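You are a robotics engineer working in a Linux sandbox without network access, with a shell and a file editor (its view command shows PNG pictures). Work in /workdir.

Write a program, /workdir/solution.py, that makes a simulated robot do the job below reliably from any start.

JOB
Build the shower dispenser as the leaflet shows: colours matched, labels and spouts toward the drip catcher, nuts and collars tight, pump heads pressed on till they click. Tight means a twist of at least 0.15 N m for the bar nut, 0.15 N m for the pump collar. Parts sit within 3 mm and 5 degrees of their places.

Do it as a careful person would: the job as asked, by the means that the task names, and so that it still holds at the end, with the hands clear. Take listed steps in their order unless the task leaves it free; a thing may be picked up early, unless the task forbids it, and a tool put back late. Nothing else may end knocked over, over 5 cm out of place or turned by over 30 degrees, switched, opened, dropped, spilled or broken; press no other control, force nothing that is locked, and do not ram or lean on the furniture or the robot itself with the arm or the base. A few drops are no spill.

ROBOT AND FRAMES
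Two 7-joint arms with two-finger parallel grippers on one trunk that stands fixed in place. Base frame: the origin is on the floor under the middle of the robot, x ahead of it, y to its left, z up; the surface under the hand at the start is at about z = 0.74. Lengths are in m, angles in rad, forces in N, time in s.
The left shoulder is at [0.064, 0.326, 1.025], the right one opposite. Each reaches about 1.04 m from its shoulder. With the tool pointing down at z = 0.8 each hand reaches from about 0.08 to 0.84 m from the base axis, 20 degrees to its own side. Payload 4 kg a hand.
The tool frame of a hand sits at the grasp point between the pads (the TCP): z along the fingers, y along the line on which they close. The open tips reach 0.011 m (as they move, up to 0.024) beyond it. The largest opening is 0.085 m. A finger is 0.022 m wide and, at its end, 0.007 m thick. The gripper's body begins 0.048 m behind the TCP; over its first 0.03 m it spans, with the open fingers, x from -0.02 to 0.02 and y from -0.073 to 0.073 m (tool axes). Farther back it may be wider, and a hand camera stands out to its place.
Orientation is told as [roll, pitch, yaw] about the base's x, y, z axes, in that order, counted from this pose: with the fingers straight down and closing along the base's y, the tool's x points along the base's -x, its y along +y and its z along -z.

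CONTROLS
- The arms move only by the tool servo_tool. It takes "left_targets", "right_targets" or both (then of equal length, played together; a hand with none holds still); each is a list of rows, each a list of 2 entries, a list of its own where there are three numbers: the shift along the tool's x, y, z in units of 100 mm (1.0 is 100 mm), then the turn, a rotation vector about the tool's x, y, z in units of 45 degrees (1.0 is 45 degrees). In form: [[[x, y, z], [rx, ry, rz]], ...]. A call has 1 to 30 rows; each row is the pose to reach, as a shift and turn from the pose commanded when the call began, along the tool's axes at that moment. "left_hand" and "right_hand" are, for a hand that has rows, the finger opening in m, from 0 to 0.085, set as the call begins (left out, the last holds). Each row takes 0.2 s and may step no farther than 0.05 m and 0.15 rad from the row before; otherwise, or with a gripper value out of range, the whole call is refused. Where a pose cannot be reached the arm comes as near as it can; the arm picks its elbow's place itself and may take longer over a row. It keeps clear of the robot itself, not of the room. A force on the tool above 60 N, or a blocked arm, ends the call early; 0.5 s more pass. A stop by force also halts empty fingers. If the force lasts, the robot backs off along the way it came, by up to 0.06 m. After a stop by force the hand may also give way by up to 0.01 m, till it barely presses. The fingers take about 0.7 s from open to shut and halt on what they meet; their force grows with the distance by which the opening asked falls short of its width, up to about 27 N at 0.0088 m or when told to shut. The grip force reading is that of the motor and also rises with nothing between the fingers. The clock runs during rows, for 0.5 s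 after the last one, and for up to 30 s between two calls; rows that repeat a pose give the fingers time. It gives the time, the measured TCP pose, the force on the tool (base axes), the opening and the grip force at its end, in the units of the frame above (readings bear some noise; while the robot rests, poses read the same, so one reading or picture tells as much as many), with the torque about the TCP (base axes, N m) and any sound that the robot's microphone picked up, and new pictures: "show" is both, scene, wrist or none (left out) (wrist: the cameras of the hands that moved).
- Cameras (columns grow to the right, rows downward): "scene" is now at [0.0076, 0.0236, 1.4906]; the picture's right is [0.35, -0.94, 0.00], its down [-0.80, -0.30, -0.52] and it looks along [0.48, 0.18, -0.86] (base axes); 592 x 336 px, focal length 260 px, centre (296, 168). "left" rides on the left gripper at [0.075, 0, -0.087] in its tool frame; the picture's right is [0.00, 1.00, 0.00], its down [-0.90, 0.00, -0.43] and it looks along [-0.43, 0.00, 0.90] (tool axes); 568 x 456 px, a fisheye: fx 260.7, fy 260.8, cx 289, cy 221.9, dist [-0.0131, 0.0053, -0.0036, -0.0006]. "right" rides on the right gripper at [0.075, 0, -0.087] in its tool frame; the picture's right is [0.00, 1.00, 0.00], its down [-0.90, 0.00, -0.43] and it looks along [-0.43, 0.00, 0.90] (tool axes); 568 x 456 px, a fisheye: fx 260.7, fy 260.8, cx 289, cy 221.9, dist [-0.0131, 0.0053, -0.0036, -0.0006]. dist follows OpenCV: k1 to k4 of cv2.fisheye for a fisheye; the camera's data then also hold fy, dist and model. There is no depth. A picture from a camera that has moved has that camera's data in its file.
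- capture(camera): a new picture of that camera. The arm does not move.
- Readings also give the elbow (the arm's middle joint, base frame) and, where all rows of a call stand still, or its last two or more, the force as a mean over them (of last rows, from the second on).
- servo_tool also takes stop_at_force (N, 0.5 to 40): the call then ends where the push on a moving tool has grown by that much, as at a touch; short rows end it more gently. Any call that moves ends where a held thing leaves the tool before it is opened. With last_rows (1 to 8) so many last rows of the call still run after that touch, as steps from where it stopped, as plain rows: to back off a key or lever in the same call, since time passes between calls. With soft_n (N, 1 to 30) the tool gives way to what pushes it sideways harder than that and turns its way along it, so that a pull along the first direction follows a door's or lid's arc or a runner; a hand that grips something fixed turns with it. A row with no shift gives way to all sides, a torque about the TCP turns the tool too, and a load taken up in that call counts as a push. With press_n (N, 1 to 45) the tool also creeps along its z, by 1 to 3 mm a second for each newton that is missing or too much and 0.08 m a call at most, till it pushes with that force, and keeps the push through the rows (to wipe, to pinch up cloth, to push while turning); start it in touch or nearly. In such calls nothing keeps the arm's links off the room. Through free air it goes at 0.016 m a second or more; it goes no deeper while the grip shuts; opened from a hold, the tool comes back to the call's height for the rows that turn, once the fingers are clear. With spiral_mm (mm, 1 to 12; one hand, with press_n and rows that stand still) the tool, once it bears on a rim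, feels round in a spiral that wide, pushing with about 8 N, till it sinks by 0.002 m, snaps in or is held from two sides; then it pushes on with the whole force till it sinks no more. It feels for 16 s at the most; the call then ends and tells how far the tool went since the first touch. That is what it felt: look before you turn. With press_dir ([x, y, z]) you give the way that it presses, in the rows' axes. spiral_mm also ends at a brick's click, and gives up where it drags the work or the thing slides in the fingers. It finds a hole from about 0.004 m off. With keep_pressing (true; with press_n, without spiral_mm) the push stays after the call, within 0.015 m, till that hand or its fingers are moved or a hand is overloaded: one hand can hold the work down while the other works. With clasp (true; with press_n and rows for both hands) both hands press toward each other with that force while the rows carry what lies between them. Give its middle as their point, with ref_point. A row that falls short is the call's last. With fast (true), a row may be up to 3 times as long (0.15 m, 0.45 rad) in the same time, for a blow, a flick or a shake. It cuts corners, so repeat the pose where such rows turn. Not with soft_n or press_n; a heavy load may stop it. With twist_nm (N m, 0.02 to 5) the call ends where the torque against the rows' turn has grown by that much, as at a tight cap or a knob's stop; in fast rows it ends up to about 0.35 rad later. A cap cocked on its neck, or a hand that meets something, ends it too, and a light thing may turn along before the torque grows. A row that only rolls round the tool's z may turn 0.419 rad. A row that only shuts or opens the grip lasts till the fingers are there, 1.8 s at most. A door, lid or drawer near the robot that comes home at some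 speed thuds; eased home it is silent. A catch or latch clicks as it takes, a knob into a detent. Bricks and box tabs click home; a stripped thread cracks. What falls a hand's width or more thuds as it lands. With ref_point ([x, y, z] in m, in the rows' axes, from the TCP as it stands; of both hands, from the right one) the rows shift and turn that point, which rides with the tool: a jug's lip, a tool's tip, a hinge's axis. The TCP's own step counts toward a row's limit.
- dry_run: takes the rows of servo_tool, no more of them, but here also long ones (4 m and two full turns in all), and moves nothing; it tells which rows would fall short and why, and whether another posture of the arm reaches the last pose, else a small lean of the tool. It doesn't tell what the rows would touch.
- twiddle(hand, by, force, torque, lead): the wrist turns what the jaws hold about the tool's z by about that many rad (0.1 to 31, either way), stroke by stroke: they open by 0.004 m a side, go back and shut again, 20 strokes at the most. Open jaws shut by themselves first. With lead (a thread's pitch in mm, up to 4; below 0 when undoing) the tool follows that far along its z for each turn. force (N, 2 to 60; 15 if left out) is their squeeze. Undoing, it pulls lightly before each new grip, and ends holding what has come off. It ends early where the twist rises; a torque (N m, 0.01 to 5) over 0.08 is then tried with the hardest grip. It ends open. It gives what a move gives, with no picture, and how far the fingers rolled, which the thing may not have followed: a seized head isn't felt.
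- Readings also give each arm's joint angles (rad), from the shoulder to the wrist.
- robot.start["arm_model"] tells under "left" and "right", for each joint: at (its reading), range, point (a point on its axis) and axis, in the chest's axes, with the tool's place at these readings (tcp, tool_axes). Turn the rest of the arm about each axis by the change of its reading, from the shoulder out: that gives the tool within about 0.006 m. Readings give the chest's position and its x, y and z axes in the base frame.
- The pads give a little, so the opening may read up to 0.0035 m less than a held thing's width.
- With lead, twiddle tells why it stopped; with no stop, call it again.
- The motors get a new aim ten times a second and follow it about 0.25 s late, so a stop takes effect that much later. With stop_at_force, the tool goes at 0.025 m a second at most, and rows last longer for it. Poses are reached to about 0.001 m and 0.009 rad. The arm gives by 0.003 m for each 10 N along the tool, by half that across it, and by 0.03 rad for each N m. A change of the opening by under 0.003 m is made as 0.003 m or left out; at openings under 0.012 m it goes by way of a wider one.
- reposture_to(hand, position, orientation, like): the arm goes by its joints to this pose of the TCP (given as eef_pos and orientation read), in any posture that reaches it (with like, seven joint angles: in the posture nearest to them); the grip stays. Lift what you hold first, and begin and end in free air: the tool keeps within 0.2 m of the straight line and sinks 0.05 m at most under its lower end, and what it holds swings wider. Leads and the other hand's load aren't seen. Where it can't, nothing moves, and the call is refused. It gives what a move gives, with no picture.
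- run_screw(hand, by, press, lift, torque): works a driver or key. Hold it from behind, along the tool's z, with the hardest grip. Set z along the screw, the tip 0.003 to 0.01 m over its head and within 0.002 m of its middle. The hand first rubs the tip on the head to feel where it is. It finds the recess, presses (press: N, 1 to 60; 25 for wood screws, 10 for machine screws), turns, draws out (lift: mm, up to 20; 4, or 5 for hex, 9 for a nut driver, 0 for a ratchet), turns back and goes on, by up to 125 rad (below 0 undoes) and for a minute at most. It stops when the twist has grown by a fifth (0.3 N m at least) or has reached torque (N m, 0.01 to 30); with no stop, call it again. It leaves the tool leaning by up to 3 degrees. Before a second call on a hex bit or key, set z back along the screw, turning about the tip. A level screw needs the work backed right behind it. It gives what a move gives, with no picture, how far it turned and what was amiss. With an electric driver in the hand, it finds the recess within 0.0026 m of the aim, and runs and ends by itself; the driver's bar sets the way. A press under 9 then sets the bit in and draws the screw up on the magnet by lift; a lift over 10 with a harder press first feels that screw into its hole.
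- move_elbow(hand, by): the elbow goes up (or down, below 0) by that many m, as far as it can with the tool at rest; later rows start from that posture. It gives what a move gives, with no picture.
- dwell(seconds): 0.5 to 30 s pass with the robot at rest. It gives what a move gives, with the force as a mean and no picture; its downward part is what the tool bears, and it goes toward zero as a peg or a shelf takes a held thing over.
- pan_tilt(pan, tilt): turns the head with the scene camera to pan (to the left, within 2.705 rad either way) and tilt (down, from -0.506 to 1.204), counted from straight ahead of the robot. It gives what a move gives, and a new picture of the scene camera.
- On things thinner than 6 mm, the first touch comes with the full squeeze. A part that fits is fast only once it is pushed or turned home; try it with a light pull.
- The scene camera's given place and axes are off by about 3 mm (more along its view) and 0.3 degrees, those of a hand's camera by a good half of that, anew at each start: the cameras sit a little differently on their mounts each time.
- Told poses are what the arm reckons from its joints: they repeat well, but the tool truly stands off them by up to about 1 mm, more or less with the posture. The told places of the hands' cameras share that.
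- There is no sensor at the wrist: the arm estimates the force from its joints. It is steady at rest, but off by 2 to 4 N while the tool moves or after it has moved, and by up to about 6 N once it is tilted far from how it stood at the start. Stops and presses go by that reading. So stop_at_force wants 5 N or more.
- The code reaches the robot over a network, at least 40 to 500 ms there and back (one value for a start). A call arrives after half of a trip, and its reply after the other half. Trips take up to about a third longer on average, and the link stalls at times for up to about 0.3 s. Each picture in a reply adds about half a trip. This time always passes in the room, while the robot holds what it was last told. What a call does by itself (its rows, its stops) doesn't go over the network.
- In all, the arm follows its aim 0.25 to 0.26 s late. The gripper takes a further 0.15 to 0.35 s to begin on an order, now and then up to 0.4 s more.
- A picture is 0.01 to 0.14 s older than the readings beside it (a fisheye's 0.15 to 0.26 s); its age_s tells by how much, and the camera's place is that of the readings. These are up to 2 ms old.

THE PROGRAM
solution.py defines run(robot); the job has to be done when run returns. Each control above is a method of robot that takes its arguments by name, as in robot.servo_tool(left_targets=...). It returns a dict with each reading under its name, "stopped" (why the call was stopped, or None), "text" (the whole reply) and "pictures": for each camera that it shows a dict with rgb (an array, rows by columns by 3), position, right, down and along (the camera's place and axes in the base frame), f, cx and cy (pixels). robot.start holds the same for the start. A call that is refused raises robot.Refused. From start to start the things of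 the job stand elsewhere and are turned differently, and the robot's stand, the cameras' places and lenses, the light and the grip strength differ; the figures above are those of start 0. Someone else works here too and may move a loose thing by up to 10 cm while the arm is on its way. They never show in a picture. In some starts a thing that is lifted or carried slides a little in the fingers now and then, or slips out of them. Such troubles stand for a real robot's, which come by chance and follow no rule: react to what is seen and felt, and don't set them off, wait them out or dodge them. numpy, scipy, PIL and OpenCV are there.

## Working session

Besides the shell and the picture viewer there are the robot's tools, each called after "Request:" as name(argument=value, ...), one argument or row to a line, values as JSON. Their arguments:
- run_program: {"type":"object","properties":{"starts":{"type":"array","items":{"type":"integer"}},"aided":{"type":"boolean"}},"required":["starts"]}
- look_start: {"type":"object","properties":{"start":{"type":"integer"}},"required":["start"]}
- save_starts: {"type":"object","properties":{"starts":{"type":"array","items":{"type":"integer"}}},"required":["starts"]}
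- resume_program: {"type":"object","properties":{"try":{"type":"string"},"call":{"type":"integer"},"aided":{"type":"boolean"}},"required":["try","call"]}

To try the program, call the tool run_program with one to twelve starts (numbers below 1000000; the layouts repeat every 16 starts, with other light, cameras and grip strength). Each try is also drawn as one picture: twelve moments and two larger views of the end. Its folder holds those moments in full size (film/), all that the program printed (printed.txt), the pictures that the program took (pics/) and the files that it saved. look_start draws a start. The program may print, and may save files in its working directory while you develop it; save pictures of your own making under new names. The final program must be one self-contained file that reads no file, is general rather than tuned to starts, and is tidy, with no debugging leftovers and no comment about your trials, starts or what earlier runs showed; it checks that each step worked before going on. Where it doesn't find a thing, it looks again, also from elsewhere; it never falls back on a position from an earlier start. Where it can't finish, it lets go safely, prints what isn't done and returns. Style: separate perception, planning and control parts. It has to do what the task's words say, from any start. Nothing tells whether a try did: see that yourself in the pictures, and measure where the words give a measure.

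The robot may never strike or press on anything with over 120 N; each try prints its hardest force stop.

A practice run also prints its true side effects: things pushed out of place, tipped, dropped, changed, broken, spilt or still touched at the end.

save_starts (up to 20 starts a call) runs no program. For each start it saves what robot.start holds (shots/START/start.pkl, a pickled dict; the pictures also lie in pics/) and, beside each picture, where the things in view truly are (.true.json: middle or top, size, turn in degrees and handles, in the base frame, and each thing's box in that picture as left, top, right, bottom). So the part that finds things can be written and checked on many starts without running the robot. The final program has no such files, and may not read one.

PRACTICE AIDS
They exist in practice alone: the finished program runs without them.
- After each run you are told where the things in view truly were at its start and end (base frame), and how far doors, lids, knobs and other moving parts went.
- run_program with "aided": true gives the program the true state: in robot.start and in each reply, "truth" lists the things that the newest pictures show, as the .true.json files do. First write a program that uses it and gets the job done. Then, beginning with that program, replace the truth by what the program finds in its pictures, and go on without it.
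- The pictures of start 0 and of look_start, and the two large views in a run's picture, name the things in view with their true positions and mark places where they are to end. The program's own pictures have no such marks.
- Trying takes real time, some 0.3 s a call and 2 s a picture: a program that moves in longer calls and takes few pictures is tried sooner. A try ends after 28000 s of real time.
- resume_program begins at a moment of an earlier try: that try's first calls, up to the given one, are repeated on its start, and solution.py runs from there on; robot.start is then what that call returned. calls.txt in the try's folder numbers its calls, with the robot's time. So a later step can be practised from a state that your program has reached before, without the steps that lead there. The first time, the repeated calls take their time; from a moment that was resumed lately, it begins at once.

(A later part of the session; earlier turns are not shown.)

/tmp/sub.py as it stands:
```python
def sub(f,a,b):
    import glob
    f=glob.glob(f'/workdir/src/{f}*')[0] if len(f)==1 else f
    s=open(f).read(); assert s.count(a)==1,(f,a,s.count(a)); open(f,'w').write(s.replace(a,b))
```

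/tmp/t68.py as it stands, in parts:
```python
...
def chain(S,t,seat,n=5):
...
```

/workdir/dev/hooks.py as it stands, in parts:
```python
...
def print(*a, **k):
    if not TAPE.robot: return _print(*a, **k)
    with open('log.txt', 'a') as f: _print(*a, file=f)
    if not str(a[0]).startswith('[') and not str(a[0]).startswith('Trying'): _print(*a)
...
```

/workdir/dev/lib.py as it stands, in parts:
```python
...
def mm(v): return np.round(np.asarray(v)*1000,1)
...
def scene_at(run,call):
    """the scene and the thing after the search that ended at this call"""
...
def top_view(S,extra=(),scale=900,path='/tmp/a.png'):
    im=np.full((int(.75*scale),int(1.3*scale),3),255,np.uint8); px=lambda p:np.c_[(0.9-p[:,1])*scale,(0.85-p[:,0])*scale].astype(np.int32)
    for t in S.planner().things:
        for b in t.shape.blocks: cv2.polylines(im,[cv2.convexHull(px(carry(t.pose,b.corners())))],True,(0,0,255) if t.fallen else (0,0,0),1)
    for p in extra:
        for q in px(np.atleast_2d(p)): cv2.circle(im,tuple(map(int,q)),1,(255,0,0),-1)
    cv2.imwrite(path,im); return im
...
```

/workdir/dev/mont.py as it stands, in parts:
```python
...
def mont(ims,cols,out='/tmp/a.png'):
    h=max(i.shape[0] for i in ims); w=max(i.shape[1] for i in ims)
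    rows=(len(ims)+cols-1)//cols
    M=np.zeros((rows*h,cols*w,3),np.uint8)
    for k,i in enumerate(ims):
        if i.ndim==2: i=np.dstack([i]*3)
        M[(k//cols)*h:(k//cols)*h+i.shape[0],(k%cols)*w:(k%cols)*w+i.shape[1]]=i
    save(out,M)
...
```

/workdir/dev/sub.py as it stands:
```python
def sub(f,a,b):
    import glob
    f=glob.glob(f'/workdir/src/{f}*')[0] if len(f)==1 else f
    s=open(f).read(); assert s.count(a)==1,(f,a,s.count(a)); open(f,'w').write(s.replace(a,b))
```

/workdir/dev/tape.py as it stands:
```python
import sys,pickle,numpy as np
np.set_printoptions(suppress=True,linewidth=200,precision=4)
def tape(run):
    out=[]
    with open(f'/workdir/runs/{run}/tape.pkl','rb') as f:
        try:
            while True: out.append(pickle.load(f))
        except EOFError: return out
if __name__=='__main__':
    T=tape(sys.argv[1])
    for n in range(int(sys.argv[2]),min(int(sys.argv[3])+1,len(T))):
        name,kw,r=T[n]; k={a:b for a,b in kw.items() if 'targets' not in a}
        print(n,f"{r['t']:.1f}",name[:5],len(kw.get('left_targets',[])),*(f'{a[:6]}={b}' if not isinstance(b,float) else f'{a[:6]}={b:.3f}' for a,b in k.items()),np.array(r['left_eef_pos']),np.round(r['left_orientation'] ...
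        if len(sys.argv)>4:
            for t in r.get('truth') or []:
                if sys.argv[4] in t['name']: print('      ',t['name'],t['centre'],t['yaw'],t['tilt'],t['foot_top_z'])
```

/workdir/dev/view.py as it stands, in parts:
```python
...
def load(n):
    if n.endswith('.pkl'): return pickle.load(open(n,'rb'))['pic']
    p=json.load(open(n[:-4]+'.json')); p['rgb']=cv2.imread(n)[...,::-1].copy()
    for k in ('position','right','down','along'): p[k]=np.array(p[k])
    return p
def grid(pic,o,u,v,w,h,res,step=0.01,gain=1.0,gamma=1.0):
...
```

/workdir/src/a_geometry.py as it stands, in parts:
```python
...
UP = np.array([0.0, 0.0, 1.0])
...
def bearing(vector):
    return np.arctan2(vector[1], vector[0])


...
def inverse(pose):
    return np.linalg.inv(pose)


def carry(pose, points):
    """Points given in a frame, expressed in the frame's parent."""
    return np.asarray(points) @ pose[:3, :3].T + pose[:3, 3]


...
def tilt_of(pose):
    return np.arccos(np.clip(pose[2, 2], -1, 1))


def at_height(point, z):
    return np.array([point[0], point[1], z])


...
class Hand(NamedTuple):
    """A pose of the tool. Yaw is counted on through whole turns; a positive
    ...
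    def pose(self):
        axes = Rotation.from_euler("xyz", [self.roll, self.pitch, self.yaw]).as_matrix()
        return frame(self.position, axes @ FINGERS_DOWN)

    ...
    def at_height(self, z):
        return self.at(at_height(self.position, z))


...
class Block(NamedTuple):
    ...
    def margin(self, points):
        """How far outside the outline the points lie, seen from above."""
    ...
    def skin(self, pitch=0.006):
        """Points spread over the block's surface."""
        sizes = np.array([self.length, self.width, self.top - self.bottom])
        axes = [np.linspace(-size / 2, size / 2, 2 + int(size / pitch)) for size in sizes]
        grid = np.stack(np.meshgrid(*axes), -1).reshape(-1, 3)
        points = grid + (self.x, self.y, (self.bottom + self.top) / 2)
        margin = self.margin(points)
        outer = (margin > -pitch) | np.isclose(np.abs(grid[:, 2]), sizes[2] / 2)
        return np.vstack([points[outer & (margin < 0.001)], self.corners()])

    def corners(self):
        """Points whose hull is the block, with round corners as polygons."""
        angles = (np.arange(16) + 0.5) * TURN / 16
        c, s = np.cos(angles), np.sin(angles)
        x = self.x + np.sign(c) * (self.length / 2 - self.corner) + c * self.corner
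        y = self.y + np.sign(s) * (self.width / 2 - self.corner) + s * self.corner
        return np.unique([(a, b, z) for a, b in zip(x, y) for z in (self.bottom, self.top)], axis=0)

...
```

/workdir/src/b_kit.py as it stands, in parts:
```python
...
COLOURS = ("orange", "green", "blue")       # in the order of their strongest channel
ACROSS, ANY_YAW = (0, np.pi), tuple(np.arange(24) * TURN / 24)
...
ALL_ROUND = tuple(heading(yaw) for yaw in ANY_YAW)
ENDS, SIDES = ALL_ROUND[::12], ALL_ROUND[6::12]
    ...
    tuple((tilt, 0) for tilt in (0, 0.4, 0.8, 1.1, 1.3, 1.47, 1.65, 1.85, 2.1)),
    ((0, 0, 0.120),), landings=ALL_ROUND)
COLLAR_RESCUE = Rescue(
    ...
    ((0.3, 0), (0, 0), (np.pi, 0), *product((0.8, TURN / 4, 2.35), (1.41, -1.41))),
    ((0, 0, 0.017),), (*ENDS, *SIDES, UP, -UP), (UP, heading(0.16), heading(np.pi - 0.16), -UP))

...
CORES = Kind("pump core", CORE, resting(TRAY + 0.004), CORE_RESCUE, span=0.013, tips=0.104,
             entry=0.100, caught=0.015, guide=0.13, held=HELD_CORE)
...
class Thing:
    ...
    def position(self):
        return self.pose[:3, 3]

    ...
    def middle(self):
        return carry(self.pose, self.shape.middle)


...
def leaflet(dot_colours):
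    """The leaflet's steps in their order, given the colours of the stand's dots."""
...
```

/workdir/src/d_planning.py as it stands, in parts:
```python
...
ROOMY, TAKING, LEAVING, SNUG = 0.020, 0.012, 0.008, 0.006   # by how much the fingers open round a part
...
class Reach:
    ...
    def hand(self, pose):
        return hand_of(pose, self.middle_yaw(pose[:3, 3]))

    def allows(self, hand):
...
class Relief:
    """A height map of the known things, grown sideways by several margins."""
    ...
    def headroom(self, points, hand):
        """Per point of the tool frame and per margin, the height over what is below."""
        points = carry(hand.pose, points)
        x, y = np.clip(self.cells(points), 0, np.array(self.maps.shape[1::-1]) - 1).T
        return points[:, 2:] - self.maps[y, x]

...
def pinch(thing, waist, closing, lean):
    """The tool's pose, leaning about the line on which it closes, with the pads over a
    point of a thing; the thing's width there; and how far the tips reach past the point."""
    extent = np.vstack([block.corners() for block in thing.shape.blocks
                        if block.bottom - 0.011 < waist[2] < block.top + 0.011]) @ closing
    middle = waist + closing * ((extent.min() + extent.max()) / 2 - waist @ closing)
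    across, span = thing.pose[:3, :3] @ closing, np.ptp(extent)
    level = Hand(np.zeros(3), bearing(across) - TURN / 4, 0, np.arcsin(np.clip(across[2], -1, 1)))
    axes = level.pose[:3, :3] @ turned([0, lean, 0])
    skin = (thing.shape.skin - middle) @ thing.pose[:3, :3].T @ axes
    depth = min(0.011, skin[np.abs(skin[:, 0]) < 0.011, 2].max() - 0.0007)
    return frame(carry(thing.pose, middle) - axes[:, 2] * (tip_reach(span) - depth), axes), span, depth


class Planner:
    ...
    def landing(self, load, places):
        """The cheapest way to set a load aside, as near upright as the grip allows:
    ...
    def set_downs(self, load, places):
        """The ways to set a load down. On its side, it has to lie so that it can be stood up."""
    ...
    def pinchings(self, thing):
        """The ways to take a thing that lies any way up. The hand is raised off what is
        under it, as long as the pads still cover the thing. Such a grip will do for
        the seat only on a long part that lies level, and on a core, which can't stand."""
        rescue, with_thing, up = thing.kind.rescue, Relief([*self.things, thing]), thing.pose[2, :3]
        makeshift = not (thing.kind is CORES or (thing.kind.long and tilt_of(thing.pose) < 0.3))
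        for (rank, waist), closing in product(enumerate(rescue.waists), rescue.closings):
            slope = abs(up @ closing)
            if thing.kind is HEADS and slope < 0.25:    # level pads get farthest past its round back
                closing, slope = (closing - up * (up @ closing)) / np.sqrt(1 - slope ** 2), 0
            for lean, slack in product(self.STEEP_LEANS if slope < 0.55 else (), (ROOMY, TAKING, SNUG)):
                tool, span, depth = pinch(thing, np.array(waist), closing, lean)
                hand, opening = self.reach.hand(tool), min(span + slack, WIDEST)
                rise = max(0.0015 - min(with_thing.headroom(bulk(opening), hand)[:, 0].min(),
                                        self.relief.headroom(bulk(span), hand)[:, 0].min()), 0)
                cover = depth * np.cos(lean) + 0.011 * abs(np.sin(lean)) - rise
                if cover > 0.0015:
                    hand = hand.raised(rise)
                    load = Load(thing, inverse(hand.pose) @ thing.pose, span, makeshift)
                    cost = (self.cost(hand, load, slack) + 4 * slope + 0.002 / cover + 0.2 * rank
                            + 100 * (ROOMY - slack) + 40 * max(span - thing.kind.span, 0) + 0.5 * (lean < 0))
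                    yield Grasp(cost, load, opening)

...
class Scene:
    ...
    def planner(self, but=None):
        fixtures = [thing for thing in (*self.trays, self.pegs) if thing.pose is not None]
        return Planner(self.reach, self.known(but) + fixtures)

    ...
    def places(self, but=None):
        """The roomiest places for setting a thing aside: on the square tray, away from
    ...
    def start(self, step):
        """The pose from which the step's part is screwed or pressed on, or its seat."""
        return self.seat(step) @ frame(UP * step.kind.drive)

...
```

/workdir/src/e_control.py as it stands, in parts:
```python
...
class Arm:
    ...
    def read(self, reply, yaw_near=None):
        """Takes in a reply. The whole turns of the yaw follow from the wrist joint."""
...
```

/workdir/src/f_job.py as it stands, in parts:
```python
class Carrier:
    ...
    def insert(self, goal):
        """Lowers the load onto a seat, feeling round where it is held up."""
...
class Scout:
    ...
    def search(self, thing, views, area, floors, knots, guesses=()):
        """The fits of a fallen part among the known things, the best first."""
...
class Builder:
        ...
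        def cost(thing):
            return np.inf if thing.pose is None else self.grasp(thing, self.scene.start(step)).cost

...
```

View /tmp/a1.png

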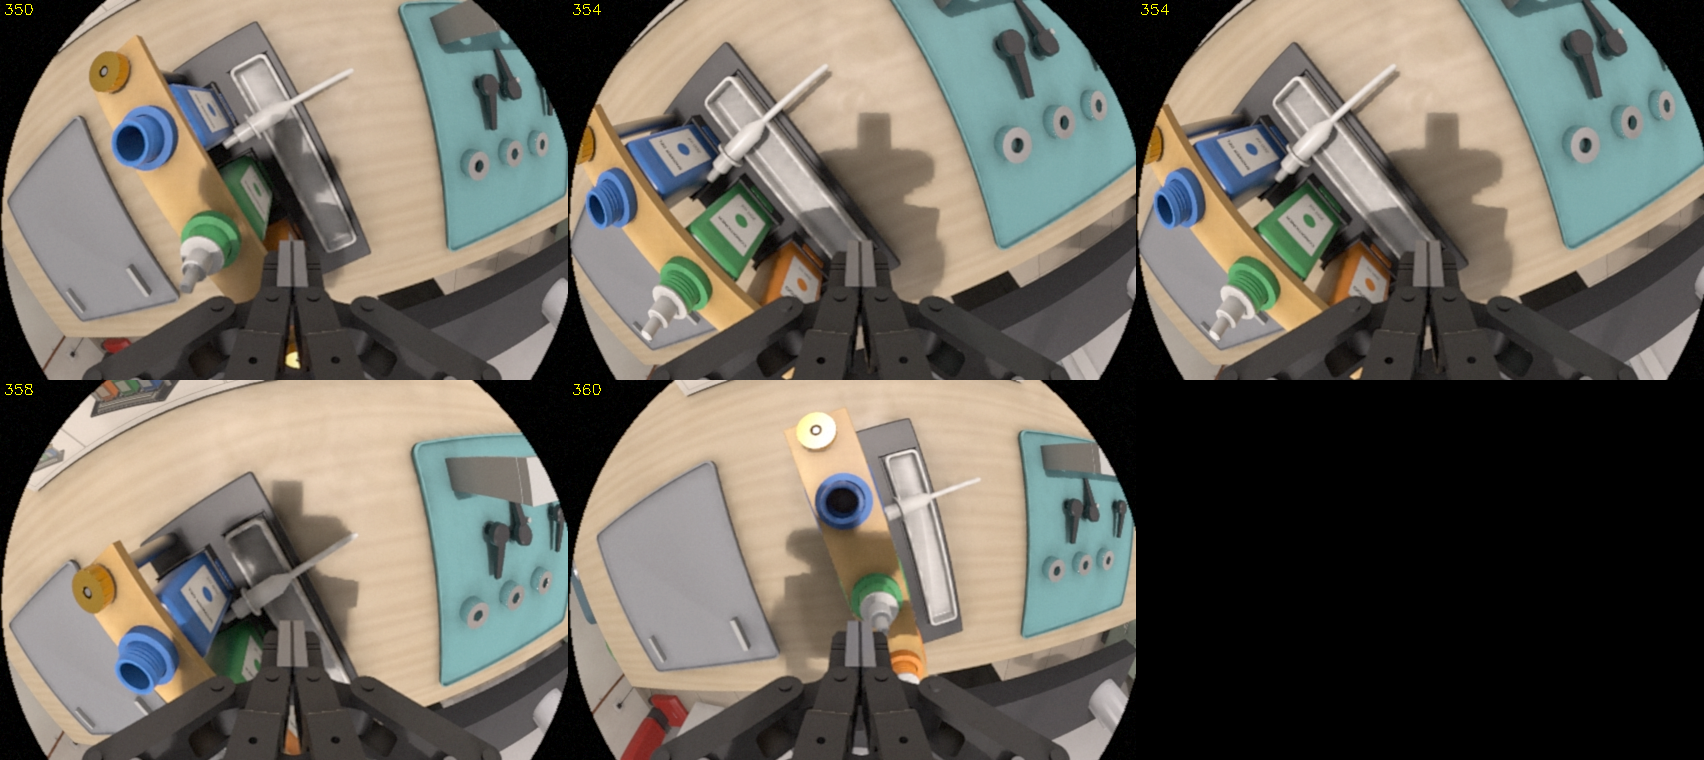

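```bash
cd /workdir && cat /tmp/t68.py; grep -n "no room" -B3 runs/030_start105/log.txt runs/030_start115/log.txt runs/02[6-9]*/log.txt | grep -E "searched True" | awk -F'[][]' '{print $1,$2}' | awk '{r=$1; sub(/-[0-9]+-$/,"",r); if (r!=p || $2-q>30) print r,$2; p=r; q=$2}'
```

```text
from lib import *
def chain(S,t,seat,n=5):
    for k in range(n):
        t0=time.time(); P=S.planner(but=t); g=P.grasp(t,seat,S.places(but=t))
        if not g.load: print('   none'); return
        h=S.reach.hand(g.pose); c=inverse(g.load.in_tool)
        msg=f'   cost {g.cost:.1f} span {g.load.span:.3f} slack {g.opening-g.load.span:.3f} pitch {h.pitch:.2f} roll {h.roll:.2f} closing {c[:3,1].round(2)} tips {mm(carry(c,(0,0,tip_reach(g.load.span))))} {time.time()-t0:.0f}s'
        if np.isfinite(P.seating(g.load,seat)[0]): print(msg,'SEAT'); return
        cost,pose=P.landing(g.load,S.places(but=t)); h2=S.reach.hand(pose@inverse(g.load.in_tool))
        print(msg,'-> up',pose[2,:3].round(2),'at',carry(pose,t.shape.middle).round(3),f'pitch {h2.pitch:.2f} foot {carry(pose,t.shape.hull)[:,2].min():.4f}')
        t.pose,t.fallen=list(rests_near(t.kind,pose,P.relief))[0] if pose[2,2]<.9 else (resting_as(levels(t.kind)[1 if t.kind is HEADS else 0],pose),False)
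if __name__=='__main__':
  for run,call in [('029_start102',462),('029_start108',488),('029_start108',517),('029_start108',547),('029_start105',173)]:
    S,t,a=scene_at(run,call); print(run,call)
    if t.kind is NUTS: t.pose=frame(at_height(t.position,TRAY+.013),turned([np.pi,0,0])); t.fallen=True
    else: t.pose=list(rests_near(t.kind,t.pose,S.planner(but=t).relief))[0][0]
    step=leaflet(COLOURS)[18 if t.kind is HEADS else 6]
    chain(S,t,S.start(step))
runs/030_start105/log.txt 500
runs/030_start115/log.txt 357
runs/027_start48/log.txt 349
runs/027_start48/log.txt 745
runs/027_start53/log.txt 60
runs/027_start53/log.txt 629
runs/028_start48/log.txt 348
runs/028_start48/log.txt 1163
runs/028_start48/log.txt 1269
runs/028_start56/log.txt 170
runs/028_start57/log.txt 757
runs/029_start102/log.txt 462
runs/029_start108/log.txt 651
runs/029_start108/log.txt 917
runs/029_start108/log.txt 2076
runs/029_start108/log.txt 2248
```

```bash
cd /workdir && cat > /tmp/e3.py <<'E'
from sub import sub
sub('a', '''        outer = (margin > -pitch) | np.isclose(np.abs(grid[:, 2]), sizes[2] / 2)
        return np.vstack([points[outer & (margin < 0.001)], self.corners()])

    def corners(self):
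        """Points whose hull is the block, with round corners as polygons."""
''', '''        outer = (margin > -pitch) | np.isclose(np.abs(grid[:, 2]), sizes[2] / 2)
        return np.vstack([points[outer & (margin < 0.001)], self.corners(1 + len(axes[2]) // 2)])

    def corners(self, levels=2):
        """Points whose hull is the block, with round corners as polygons."""
''')
sub('a', '''for z in (self.bottom, self.top)], axis=0)''', '''for z in np.linspace(self.bottom, self.top, levels)],
                         axis=0)''')
sub('b', '''    ((0, 0, 0.120),), landings=ALL_ROUND)''', '''    tuple((0, 0, z) for z in (0.120, 0.086, 0.055, 0.030, 0.012)), landings=ALL_ROUND)''')
sub('b', '''    ((0, 0, 0.017),), (*ENDS''', '''    ((0, 0, 0.017), (0, -0.036, 0.017), (0, -0.052, 0.017)), (*ENDS''')
sub('d', '''    extent = np.vstack([block.corners() for block in thing.shape.blocks
                        if block.bottom - 0.011 < waist[2] < block.top + 0.011]) @ closing
''', '''    extent = np.vstack([block.corners() for block in thing.shape.blocks
                        if block.bottom - 0.011 < waist[2] < block.top + 0.011
                        and block._replace(holes=()).margin(waist) < 0.02]) @ closing
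''')
sub('d', '''        the seat only on a long part that lies level, and on a core, which can't stand."""
        rescue, with_thing, up = thing.kind.rescue, Relief([*self.things, thing]), thing.pose[2, :3]
        makeshift = not (thing.kind is CORES or (thing.kind.long and tilt_of(thing.pose) < 0.3))
        for (rank, waist), closing in product(enumerate(rescue.waists), rescue.closings):
            slope = abs(up @ closing)
''', '''        the seat only on a long part that lies level, and on the stem of a core."""
        rescue, with_thing, up = thing.kind.rescue, Relief([*self.things, thing]), thing.pose[2, :3]
        for (rank, waist), closing in product(enumerate(rescue.waists), rescue.closings):
            sound = rank == 0 if thing.kind is CORES else thing.kind.long and tilt_of(thing.pose) < 0.3
            slope = abs(up @ closing)
''')
sub('d', '''thing.pose, span, makeshift)''', '''thing.pose, span, not sound)''')
E
dev/py /tmp/e3.py; sed -i 's/self.corners(1 + len(axes\[2\]) \/\/ 2)/self.corners(2 + len(axes[2]) \/\/ 3)/' src/a_geometry.py
cat > /tmp/t70.py <<'E'
exec(open('/tmp/t68.py').read().split("if __name__")[0])
for run,call in [('031_start118',360),('030_start105',500),('030_start115',357),('027_start48',349),('027_start48',745),('027_start53',60),('027_start53',629),('028_start48',348),('028_start48',1163),('028_start48',1269),('028_start56',170),('028_start57',757),('029_start102',462),('029_start108',651),('029_start108',917),('030_start108',340),('030_start108',370)][int(sys.argv[1])::2]:
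    try: S,t,a=scene_at(run,call)
    except Exception as e: print(run,call,repr(e)); continue
    step=[s for s in leaflet(COLOURS) if s.kind is t.kind][-1]
    print(run,call,t.kind.name,'in stand',mm(carry(inverse(S.stand.pose),t.middle)),'tilt',np.degrees(tilt_of(t.pose)).round())
    try: chain(S,t,S.start(step))
    except IndexError: print('   (no rest)')
E
(dev/py /tmp/t70.py 0 >/tmp/o0 & dev/py /tmp/t70.py 1 >/tmp/o1; wait) 2>&1 | tail; cat /tmp/o0 /tmp/o1
```

```text
/workdir/src/d_planning.py:208: UserWarning: Gimbal lock detected. Setting third angle to zero since it is not possible to uniquely determine all angles.
  costs = [self.cost(self.reach.hand(pose @ inverse(load.in_tool)), load, LEAVING) for pose in poses]
/workdir/src/d_planning.py:208: UserWarning: Gimbal lock detected. Setting third angle to zero since it is not possible to uniquely determine all angles.
  costs = [self.cost(self.reach.hand(pose @ inverse(load.in_tool)), load, LEAVING) for pose in poses]
031_start118 360 pump core in stand [ 47.7 -78.6  32.8] tilt 79.0
   cost 22.5 span 0.016 slack 0.020 pitch 0.30 roll -0.01 closing [-1.  0. -0.] tips [ 0.  -7.1 87.1] 10s -> up [ 0.  1. -0.] at [0.506 0.617 0.757] pitch 0.11 foot 0.7450
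   cost 1.8 span 0.012 slack 0.020 pitch 1.00 roll 0.00 closing [1. 0. 0.] tips [  0.   -2.5 110.7] 4s SEAT
030_start115 357 pump head in stand [ 10.  -48.7  21. ] tilt 64.0
   none
027_start48 745 bar in stand [350.6  11.6  12.3] tilt 3.0
   cost 0.9 span 0.044 slack 0.020 pitch 0.00 roll 0.04 closing [0. 1. 0.] tips [ 0.1 -0.   0.5] 1s SEAT
027_start53 629 bar in stand [83.4 78.  10.9] tilt 11.0
   cost 2.6 span 0.044 slack 0.020 pitch 0.00 roll 0.19 closing [-0. -1. -0.] tips [-99.9   0.    0.5] 1s SEAT
028_start48 1163 pump head in stand [ -10.9 -257.2   10.8] tilt 92.0
   cost 21.3 span 0.024 slack 0.020 pitch 0.00 roll 0.00 closing [-0.03 -0.01 -1.  ] tips [-10.9  -2.5  12. ] 10s -> up [ 0.99  0.16 -0.03] at [0.416 0.638 0.754] pitch -0.07 foot 0.7450
   cost 13.4 span 0.064 slack 0.020 pitch 1.00 roll 0.00 closing [ 0.16 -0.99 -0.  ] tips [  0.8 -20.1   7.7] 9s -> up [ 0. -0.  1.] at [0.461 0.604 0.757] pitch -0.57 foot 0.7450
   cost 0.4 span 0.025 slack 0.012 pitch -0.30 roll 0.00 closing [-1.  0. -0.] tips [ 0.   0.  10.5] 0s SEAT
028_start56 170 nut in stand [ 72.5   0.1 136.5] tilt 161.0
   none
029_start102 462 pump head in stand [  -8.7 -329.3   13.3] tilt 87.0
   cost 22.1 span 0.024 slack 0.020 pitch 0.30 roll 0.00 closing [-0.05 -0.01  1.  ] tips [-1.  -3.5 11.6] 3s -> up [0.99 0.16 0.06] at [0.498 0.756 0.75 ] pitch 0.33 foot 0.7410
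   cost 13.3 span 0.064 slack 0.020 pitch 1.00 roll -0.00 closing [ 0.16 -0.99  0.  ] tips [  1.7 -19.9   7.7] 8s -> up [-0.  0.  1.] at [0.465 0.578 0.756] pitch -0.57 foot 0.7450
   cost 0.5 span 0.025 slack 0.012 pitch 0.30 roll 0.00 closing [ 1.  0. -0.] tips [ 0.   0.  10.5] 0s SEAT
029_start108 917 pump head in stand [-313.6  -98.6   16.6] tilt 89.0
   none
030_start108 370 pump head in stand [295.3  -7.5  13. ] tilt 90.0
   cost 13.5 span 0.064 slack 0.020 pitch 0.87 roll 0.00 closing [ 0.16 -0.99 -0.  ] tips [ -0.1 -20.2   8.6] 9s -> up [ 0. -0.  1.] at [0.509 0.517 0.757] pitch -0.70 foot 0.7450
   cost 0.3 span 0.025 slack 0.012 pitch -0.30 roll 0.00 closing [-1.  0. -0.] tips [ 0.   0.  10.5] 0s SEAT
030_start105 500 pump head in stand [ 86.8 -58.8  26.6] tilt 171.0
   none
027_start48 349 flask in stand [176.1 -81.7  36.6] tilt 89.0
   none
027_start53 60 drip catcher in stand [  1.1 -61.1  10.6] tilt 168.0
   none
028_start48 348 pump core in stand [ 42.1 -65.4  51.8] tilt 129.0
   cost 23.3 span 0.005 slack 0.020 pitch 0.00 roll 0.03 closing [ 1. -0. -0.] tips [ 0.  -2.7 14.2] 11s -> up [ 0.  1. -0.] at [0.461 0.604 0.757] pitch -0.69 foot 0.7450
   cost 1.8 span 0.012 slack 0.020 pitch 0.60 roll 0.00 closing [ 1. -0. -0.] tips [ -0.   -5.5 113.8] 5s SEAT
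028_start48 1269 pump head in stand [  -3.  -277.6   14.7] tilt 92.0
   cost 21.6 span 0.024 slack 0.020 pitch 0.30 roll 0.00 closing [-0.03  0.01  1.  ] tips [11.1 -1.3 11.9] 6s -> up [-0.99  0.16 -0.03] at [0.461 0.779 0.75 ] pitch 0.05 foot 0.7410
   cost 13.3 span 0.064 slack 0.020 pitch 1.00 roll 0.00 closing [0.16 0.99 0.  ] tips [ -1.7 -19.9   7.7] 7s -> up [-0. -0.  1.] at [0.461 0.604 0.757] pitch -0.57 foot 0.7450
   cost 0.4 span 0.025 slack 0.012 pitch -0.30 roll 0.00 closing [-1.  0. -0.] tips [ 0.   0.  10.5] 0s SEAT
028_start57 757 collar in stand [89.1 45.3  9. ] tilt 0.0
   none
029_start108 651 pump head in stand [ 24.5 -80.7   0.1] tilt 81.0
   none
030_start108 340 pump head in stand [-219.8  -56.6   16.5] tilt 180.0
   cost 25.6 span 0.064 slack 0.020 pitch 0.87 roll -0.00 closing [-0. -1.  0.] tips [ -8.4 -20.1  13.4] 2s -> up [ 1. -0.  0.] at [0.509 0.517 0.76 ] pitch -0.70 foot 0.7486
   cost 13.4 span 0.064 slack 0.020 pitch 0.87 roll 0.00 closing [ 0.16 -0.99  0.  ] tips [  0.9 -20.    8.6] 7s -> up [-0.  0.  1.] at [0.509 0.517 0.756] pitch -0.70 foot 0.7450
   cost 0.3 span 0.025 slack 0.012 pitch -0.30 roll 0.00 closing [-1.  0. -0.] tips [ 0.   0.  10.5] 0s SEAT
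```

```bash
cd /workdir && python3 - <<'E'
import sys,glob,re; sys.path.insert(0,'/workdir/dev')
from tape import tape
import numpy as np
N=0
for d in sorted(glob.glob('/workdir/runs/02[2349]*')+glob.glob('/workdir/runs/031*')):
    T=tape(d.split('/')[-1]); N+=1; steps=[(int(m[1]),m[2]) for m in re.finditer(r'\[(\d+) \d+s\] STEP (.*?) -?0',open(d+'/log.txt').read())]
    for n,(_,kw,r) in enumerate(T):
        if 'left the tool' in (r.get('stopped') or ''):
            g=max(k for k in range(n) if T[k][1].get('left_hand')==0.0); a=np.array(T[g][2]['left_eef_pos']); b=np.array(r['left_eef_pos'])
            print(d[-12:],n,[s for m,s in steps if m<=n][-1],'calls since grip',n-g,'t',round(r['t']-T[g][2]['t'],1),'row',re.search(r'row (\d+)',r['stopped'])[1],'/',len(kw['left_targets']),'rise',round(b[2]-a[2],3),'across',np.linalg.norm((b-a)[:2]).round(3),r.get('heard'))
print(N)
E
```

```text
Traceback (most recent call last):
  File "<stdin>", line 10, in <module>
IndexError: list index out of range
```

```bash
cd /workdir && cat > /tmp/slips.py <<'E'
import sys,glob,re; sys.path.insert(0,'/workdir/dev')
from tape import tape
import numpy as np
N=0
for d in sorted(sum((glob.glob(f'/workdir/runs/{p}*') for p in sys.argv[1:]),[])):
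    T=tape(d.split('/')[-1]); N+=1; steps=[(0,'?')]+[(int(m[1]),m[2]) for m in re.finditer(r'\[(\d+) \d+s\] STEP (.*?) [-0(]',open(d+'/log.txt').read())]
    for n,(_,kw,r) in enumerate(T):
        if 'left the tool' in (r.get('stopped') or ''):
            g=max(k for k in range(n) if T[k][1].get('left_hand')==0.0); a=np.array(T[g][2]['left_eef_pos']); b=np.array(r['left_eef_pos'])
            print(d[-12:],n,[s for m,s in steps if m<=n][-1],'| calls since grip',n-g,'t',round(r['t']-T[g][2]['t'],1),'row',re.search(r'row (\d+)',r['stopped'])[1],'/',len(kw['left_targets']),'rise',round(b[2]-a[2],3),'across',np.linalg.norm((b-a)[:2]).round(3),r.get('heard') or '')
print(N)
E
python3 /tmp/slips.py 022 023 024 029 031
```

```text
/022_start35 80 ? | calls since grip 3 t 4.1 row 4 / 20 rise 0.151 across 0.038 thud
/023_start49 114 bar | calls since grip 1 t 2.1 row 4 / 4 rise 0.128 across 0.0 
/024_start53 155 nut | calls since grip 1 t 1.9 row 4 / 4 rise 0.131 across 0.001 
/024_start58 382 collar | calls since grip 2 t 4.5 row 6 / 9 rise 0.177 across 0.21 thud
/024_start60 74 green flask | calls since grip 2 t 6.5 row 22 / 27 rise 0.145 across 0.288 
/024_start66 55 orange flask | calls since grip 2 t 3.3 row 4 / 8 rise 0.146 across 0.12 thud
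029_start101 109 bar | calls since grip 2 t 3.4 row 5 / 13 rise 0.135 across 0.156 thud
029_start105 149 nut | calls since grip 1 t 2.0 row 4 / 4 rise 0.146 across 0.0 thud
029_start108 555 pump head | calls since grip 2 t 3.8 row 2 / 14 rise 0.149 across 0.008 thud
029_start109 33 drip catcher | calls since grip 1 t 1.7 row 4 / 4 rise 0.146 across 0.002 
029_start109 66 drip catcher | calls since grip 1 t 2.0 row 4 / 4 rise 0.13 across 0.0 
029_start109 177 bar | calls since grip 1 t 1.6 row 4 / 4 rise 0.104 across 0.001 
029_start111 73 green flask | calls since grip 2 t 4.6 row 10 / 14 rise 0.146 across 0.381 thud
029_start111 216 bar | calls since grip 1 t 2.0 row 4 / 4 rise 0.121 across 0.0 
031_start112 113 bar | calls since grip 2 t 4.1 row 8 / 12 rise 0.134 across 0.288 
031_start112 150 nut | calls since grip 1 t 1.8 row 4 / 4 rise 0.146 across 0.0 
031_start118 33 drip catcher | calls since grip 1 t 2.1 row 4 / 4 rise 0.146 across 0.0 
031_start118 107 green flask | calls since grip 1 t 1.9 row 4 / 4 rise 0.149 across 0.001 
031_start118 168 bar | calls since grip 3 t 7.5 row 5 / 5 rise 0.149 across 0.297 
031_start118 338 pump core | calls since grip 2 t 4.5 row 9 / 13 rise 0.146 across 0.35 thud
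48
```

```bash
cd /workdir && cat > /tmp/t71.py <<'E'
exec(open('/tmp/t68.py').read().split("if __name__")[0])
ims=[]
for run,call in [('027_start48',349),('028_start57',757),('029_start108',917),('030_start105',500),('030_start115',357),('028_start56',170)]:
    S,t,a=scene_at(run,call); im=top_view(S,[S.reach.shoulder],scale=1100); c=np.array([(0.9-t.middle[1])*1100,(0.85-t.middle[0])*1100]).astype(int)
    im=cv2.copyMakeBorder(im,250,250,250,250,cv2.BORDER_CONSTANT,value=(255,255,255)); ims.append(im[c[1]:c[1]+500,c[0]:c[0]+500,::-1].copy()); print(run,t.middle,t.pose[:3,2], len(S.places(t)))
_m.mont(ims,3)
E
dev/py /tmp/t71.py
```

```text
027_start48 [0.5336 0.4077 0.7766] [0.9839 0.1776 0.0198] 2
028_start57 [0.451 0.151 0.749] [0. 0. 1.] 7
029_start108 [ 0.5339 -0.1017  0.7566] [-0.9996  0.0132  0.0254] 7
030_start105 [0.3693 0.2193 0.7666] [-0.048  -0.1476 -0.9879] 7
030_start115 [0.4722 0.2021 0.761 ] [-0.8251  0.3547  0.4397] 7
028_start56 [0.3294 0.1629 0.8765] [ 0.2141 -0.2419 -0.9464] 7Traceback (most recent call last):
  File "/tmp/t71.py", line 6, in <module>
    _m.mont(ims,3)
    ^^
NameError: name '_m' is not defined. Did you mean: 'mm'?
```

View /tmp/a.png

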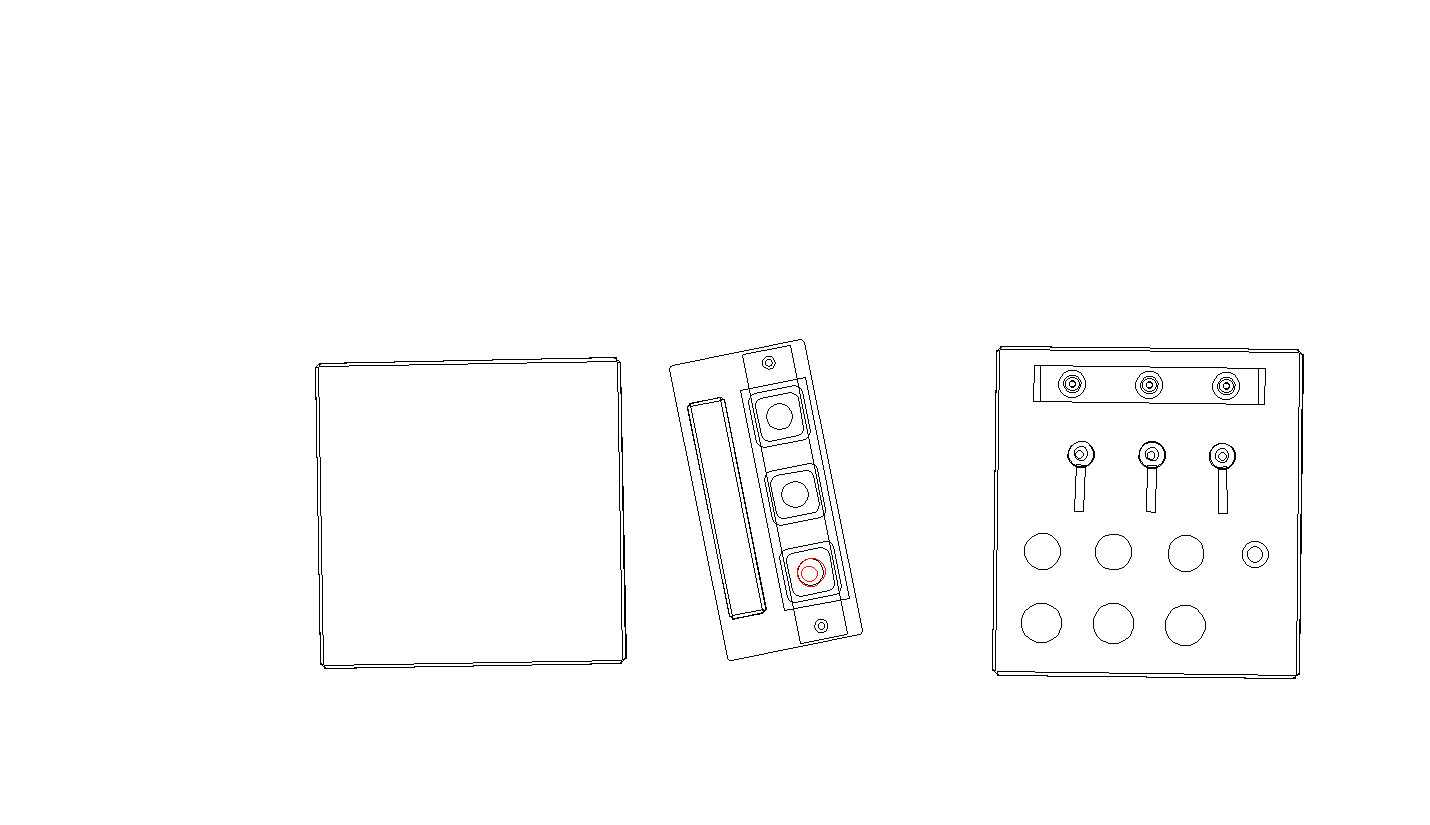

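```bash
cd /workdir && sed -i 's/^_m.mont/import mont; mont.mont/' /tmp/t71.py && dev/py /tmp/t71.py >/dev/null
```

```text
(no output)
```

View /tmp/a.png

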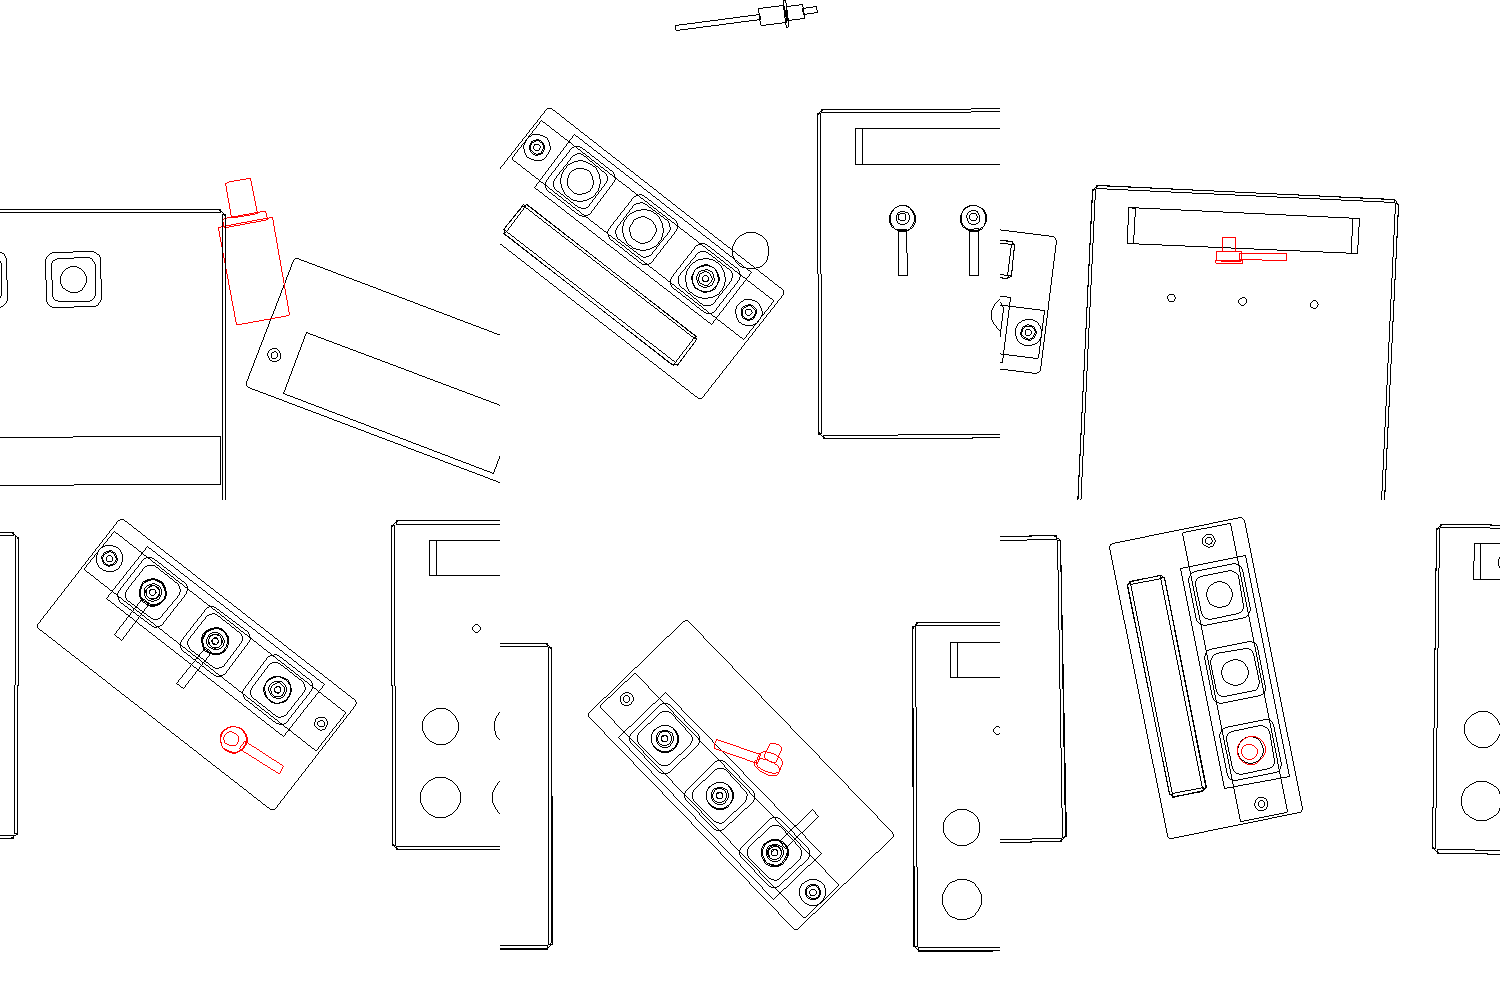

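```bash
cd /workdir && cat > /tmp/t72.py <<'E'
exec(open('/tmp/t68.py').read().split("if __name__")[0])
for run,call in [('027_start48',349),('030_start105',500),('030_start115',357),('028_start57',757),('029_start108',917)]:
    S,t,a=scene_at(run,call); P=S.planner(but=t); pl=S.places(but=t); print(run,[k.kind.name for k in S.trays],np.round(pl[-2:],2),S.reach.back)
    G=list(P.pinchings(t)); F=sorted([g for g in G if np.isfinite(g.cost)],key=lambda g:g.cost); print(len(G),len(F))
    for g in F[:3]:
        h=S.reach.hand(g.pose); print('  ',round(g.cost,1),h.position.round(3),np.round(h[1:],2),g.load.span,P.landing(g.load,pl)[0],len(list(P.set_downs(g.load,pl))))
E
dev/py /tmp/t72.py
```

```text
027_start48 ['tray under the bar', 'tray under the rack'] [[0.39 0.78 0.74]
 [0.46 0.78 0.74]] 0.610515683153864
303 189
   0.2 [0.537 0.408 0.787] [3.32 0.   0.  ] 0.0496925644864517 inf 3
   0.4 [0.549 0.411 0.787] [3.32 0.   0.  ] 0.0496925644864517 inf 3
   0.6 [0.535 0.408 0.786] [3.32 0.3  0.  ] 0.0496925644864517 inf 3
030_start105 ['tray under the bar', 'tray under the rack'] [[0.39 0.78 0.74]
 [0.46 0.78 0.74]] 0.6096825131514635
18 0
030_start115 ['tray under the bar', 'tray under the rack'] [[0.39 0.73 0.74]
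 [0.46 0.73 0.74]] 0.6202098194123548
0 0
028_start57 ['tray under the bar', 'tray under the rack'] [[0.39 0.78 0.74]
 [0.46 0.78 0.74]] 0.7090599334194216
0 0
029_start108 ['tray under the bar', 'tray under the rack'] [[0.39 0.76 0.74]
 [0.46 0.76 0.74]] 0.6231583402611134
0 0
```

```bash
cd /workdir && cat > /tmp/t73.py <<'E'
exec(open('/tmp/t68.py').read().split("if __name__")[0])
S,t,a=scene_at('027_start48',349); P=S.planner(but=t); pl=S.places(but=t)
print([(k.kind.name,k.position.round(2)) for k in S.loose if k.position[1]>.35])
F=sorted([g for g in P.pinchings(t) if np.isfinite(g.cost)],key=lambda g:g.cost)
print([(round(g.cost,1),round(S.reach.hand(g.pose).pitch,1),round(P.landing(g.load,pl)[0],1)) for g in F[:60:3]])
load=F[0].load; shape=t.shape
for up in t.kind.rescue.landings:
    x, y, z = load.in_tool[:3, :3] @ up; pitch = np.arctan2(x, -z)
    if abs(y) > 0.2 or not -0.73 < pitch < 1.02: continue
    print(up.round(2),pitch)
    for place, yaw in product(pl, ANY_YAW[::2]):
        tool = Hand(np.zeros(3), yaw, pitch).pose
        foot = carry(tool @ load.in_tool, shape.hull)[:, 2].min()
        tool[:3, 3] = place - at_height(carry(tool @ load.in_tool, shape.middle), foot)
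        hand=S.reach.hand(tool); pose=tool@load.in_tool
        righting = Hand(hand.position + 0.01 * UP, bearing(pose[:3, 2]), 1.0)
        print('  ',place.round(2),round(yaw,2),P.relief.headroom(carry(load.in_tool, shape.skin),hand)[:, 2].min().round(4),P.cost(hand,load,LEAVING),P.cost(S.reach.hand(righting.pose), load, ROOMY),S.reach.allows(S.reach.hand(righting.pose)))
E
dev/py /tmp/t73.py
```

```text
[('bar', array([0.34, 0.57, 0.76])), ('drip catcher', array([0.4 , 0.78, 0.84])), ('flask', array([0.51, 0.65, 0.74])), ('flask', array([0.51, 0.57, 0.74])), ('flask', array([0.47, 0.4 , 0.78]))]
[(np.float64(0.2), np.float64(0.0), np.float64(inf)), (np.float64(0.6), np.float64(0.0), np.float64(inf)), (np.float64(1.0), np.float64(0.0), np.float64(inf)), (np.float64(1.2), np.float64(-0.6), np.float64(inf)), (np.float64(1.4), np.float64(0.3), np.float64(inf)), (np.float64(1.4), np.float64(0.3), np.float64(inf)), (np.float64(1.6), np.float64(-0.6), np.float64(inf)), (np.float64(1.8), np.float64(-0.3), np.float64(inf)), (np.float64(1.8), np.float64(0.3), np.float64(inf)), (np.float64(2.0), np.float64(0.3), np.float64(inf)), (np.float64(2.0), np.float64(0.3), np.float64(inf)), (np.float64(2.1), np.float64(0.0), np.float64(inf)), (np.float64(2.2), np.float64(-0.3), np.float64(inf)), (np.float64(2.2), np.float64(0.0), np.float64(inf)), (np.float64(2.4), np.float64(-0.3), np.float64(inf)), (np.float64(2.5), np.float64(0.0), np.float64(inf)), (np.float64(2.6), np.float64(-0.3), np.float64(inf)), (np.float64(2.6), np.float64(0.3), np.float64(inf)), (np.float64(2.8), np.float64(0.0), np.float64(inf)), (np.float64(2.8), np.float64(-0.3), np.float64(inf))]
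[0. 1. 0.] -0.0197996832750295
   [0.39 0.78 0.74] 0.0 -0.2002 inf 1.6779366955481896 True
   [0.39 0.78 0.74] 0.52 -0.2002 inf inf True
   [0.39 0.78 0.74] 1.05 -0.2002 inf inf True
   [0.39 0.78 0.74] 1.57 -0.2002 inf inf True
   [0.39 0.78 0.74] 2.09 -0.2002 inf inf True
   [0.39 0.78 0.74] 2.62 -0.2002 inf 1.4227161307731016 True
   [0.39 0.78 0.74] 3.14 -0.2002 inf inf False
   [0.39 0.78 0.74] 3.67 -0.2002 inf inf False
   [0.39 0.78 0.74] 4.19 -0.2002 inf inf False
   [0.39 0.78 0.74] 4.71 -0.2002 inf inf False
   [0.39 0.78 0.74] 5.24 -0.2002 inf inf True
   [0.39 0.78 0.74] 5.76 -0.2002 inf 1.2361016448223567 True
   [0.46 0.78 0.74] 0.0 -0.1872 inf inf True
   [0.46 0.78 0.74] 0.52 -0.1776 inf inf True
   [0.46 0.78 0.74] 1.05 0.0008 inf inf True
   [0.46 0.78 0.74] 1.57 0.0008 inf inf True
   [0.46 0.78 0.74] 2.09 0.0008 0.5322624120399411 inf True
   [0.46 0.78 0.74] 2.62 -0.2002 inf inf False
   [0.46 0.78 0.74] 3.14 -0.2002 inf inf False
   [0.46 0.78 0.74] 3.67 -0.2002 0.33732955949345184 inf False
   [0.46 0.78 0.74] 4.19 -0.0082 1.529743264807915 inf False
   [0.46 0.78 0.74] 4.71 -0.0082 inf inf False
   [0.46 0.78 0.74] 5.24 -0.0082 inf inf False
   [0.46 0.78 0.74] 5.76 -0.1817 inf inf True
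```

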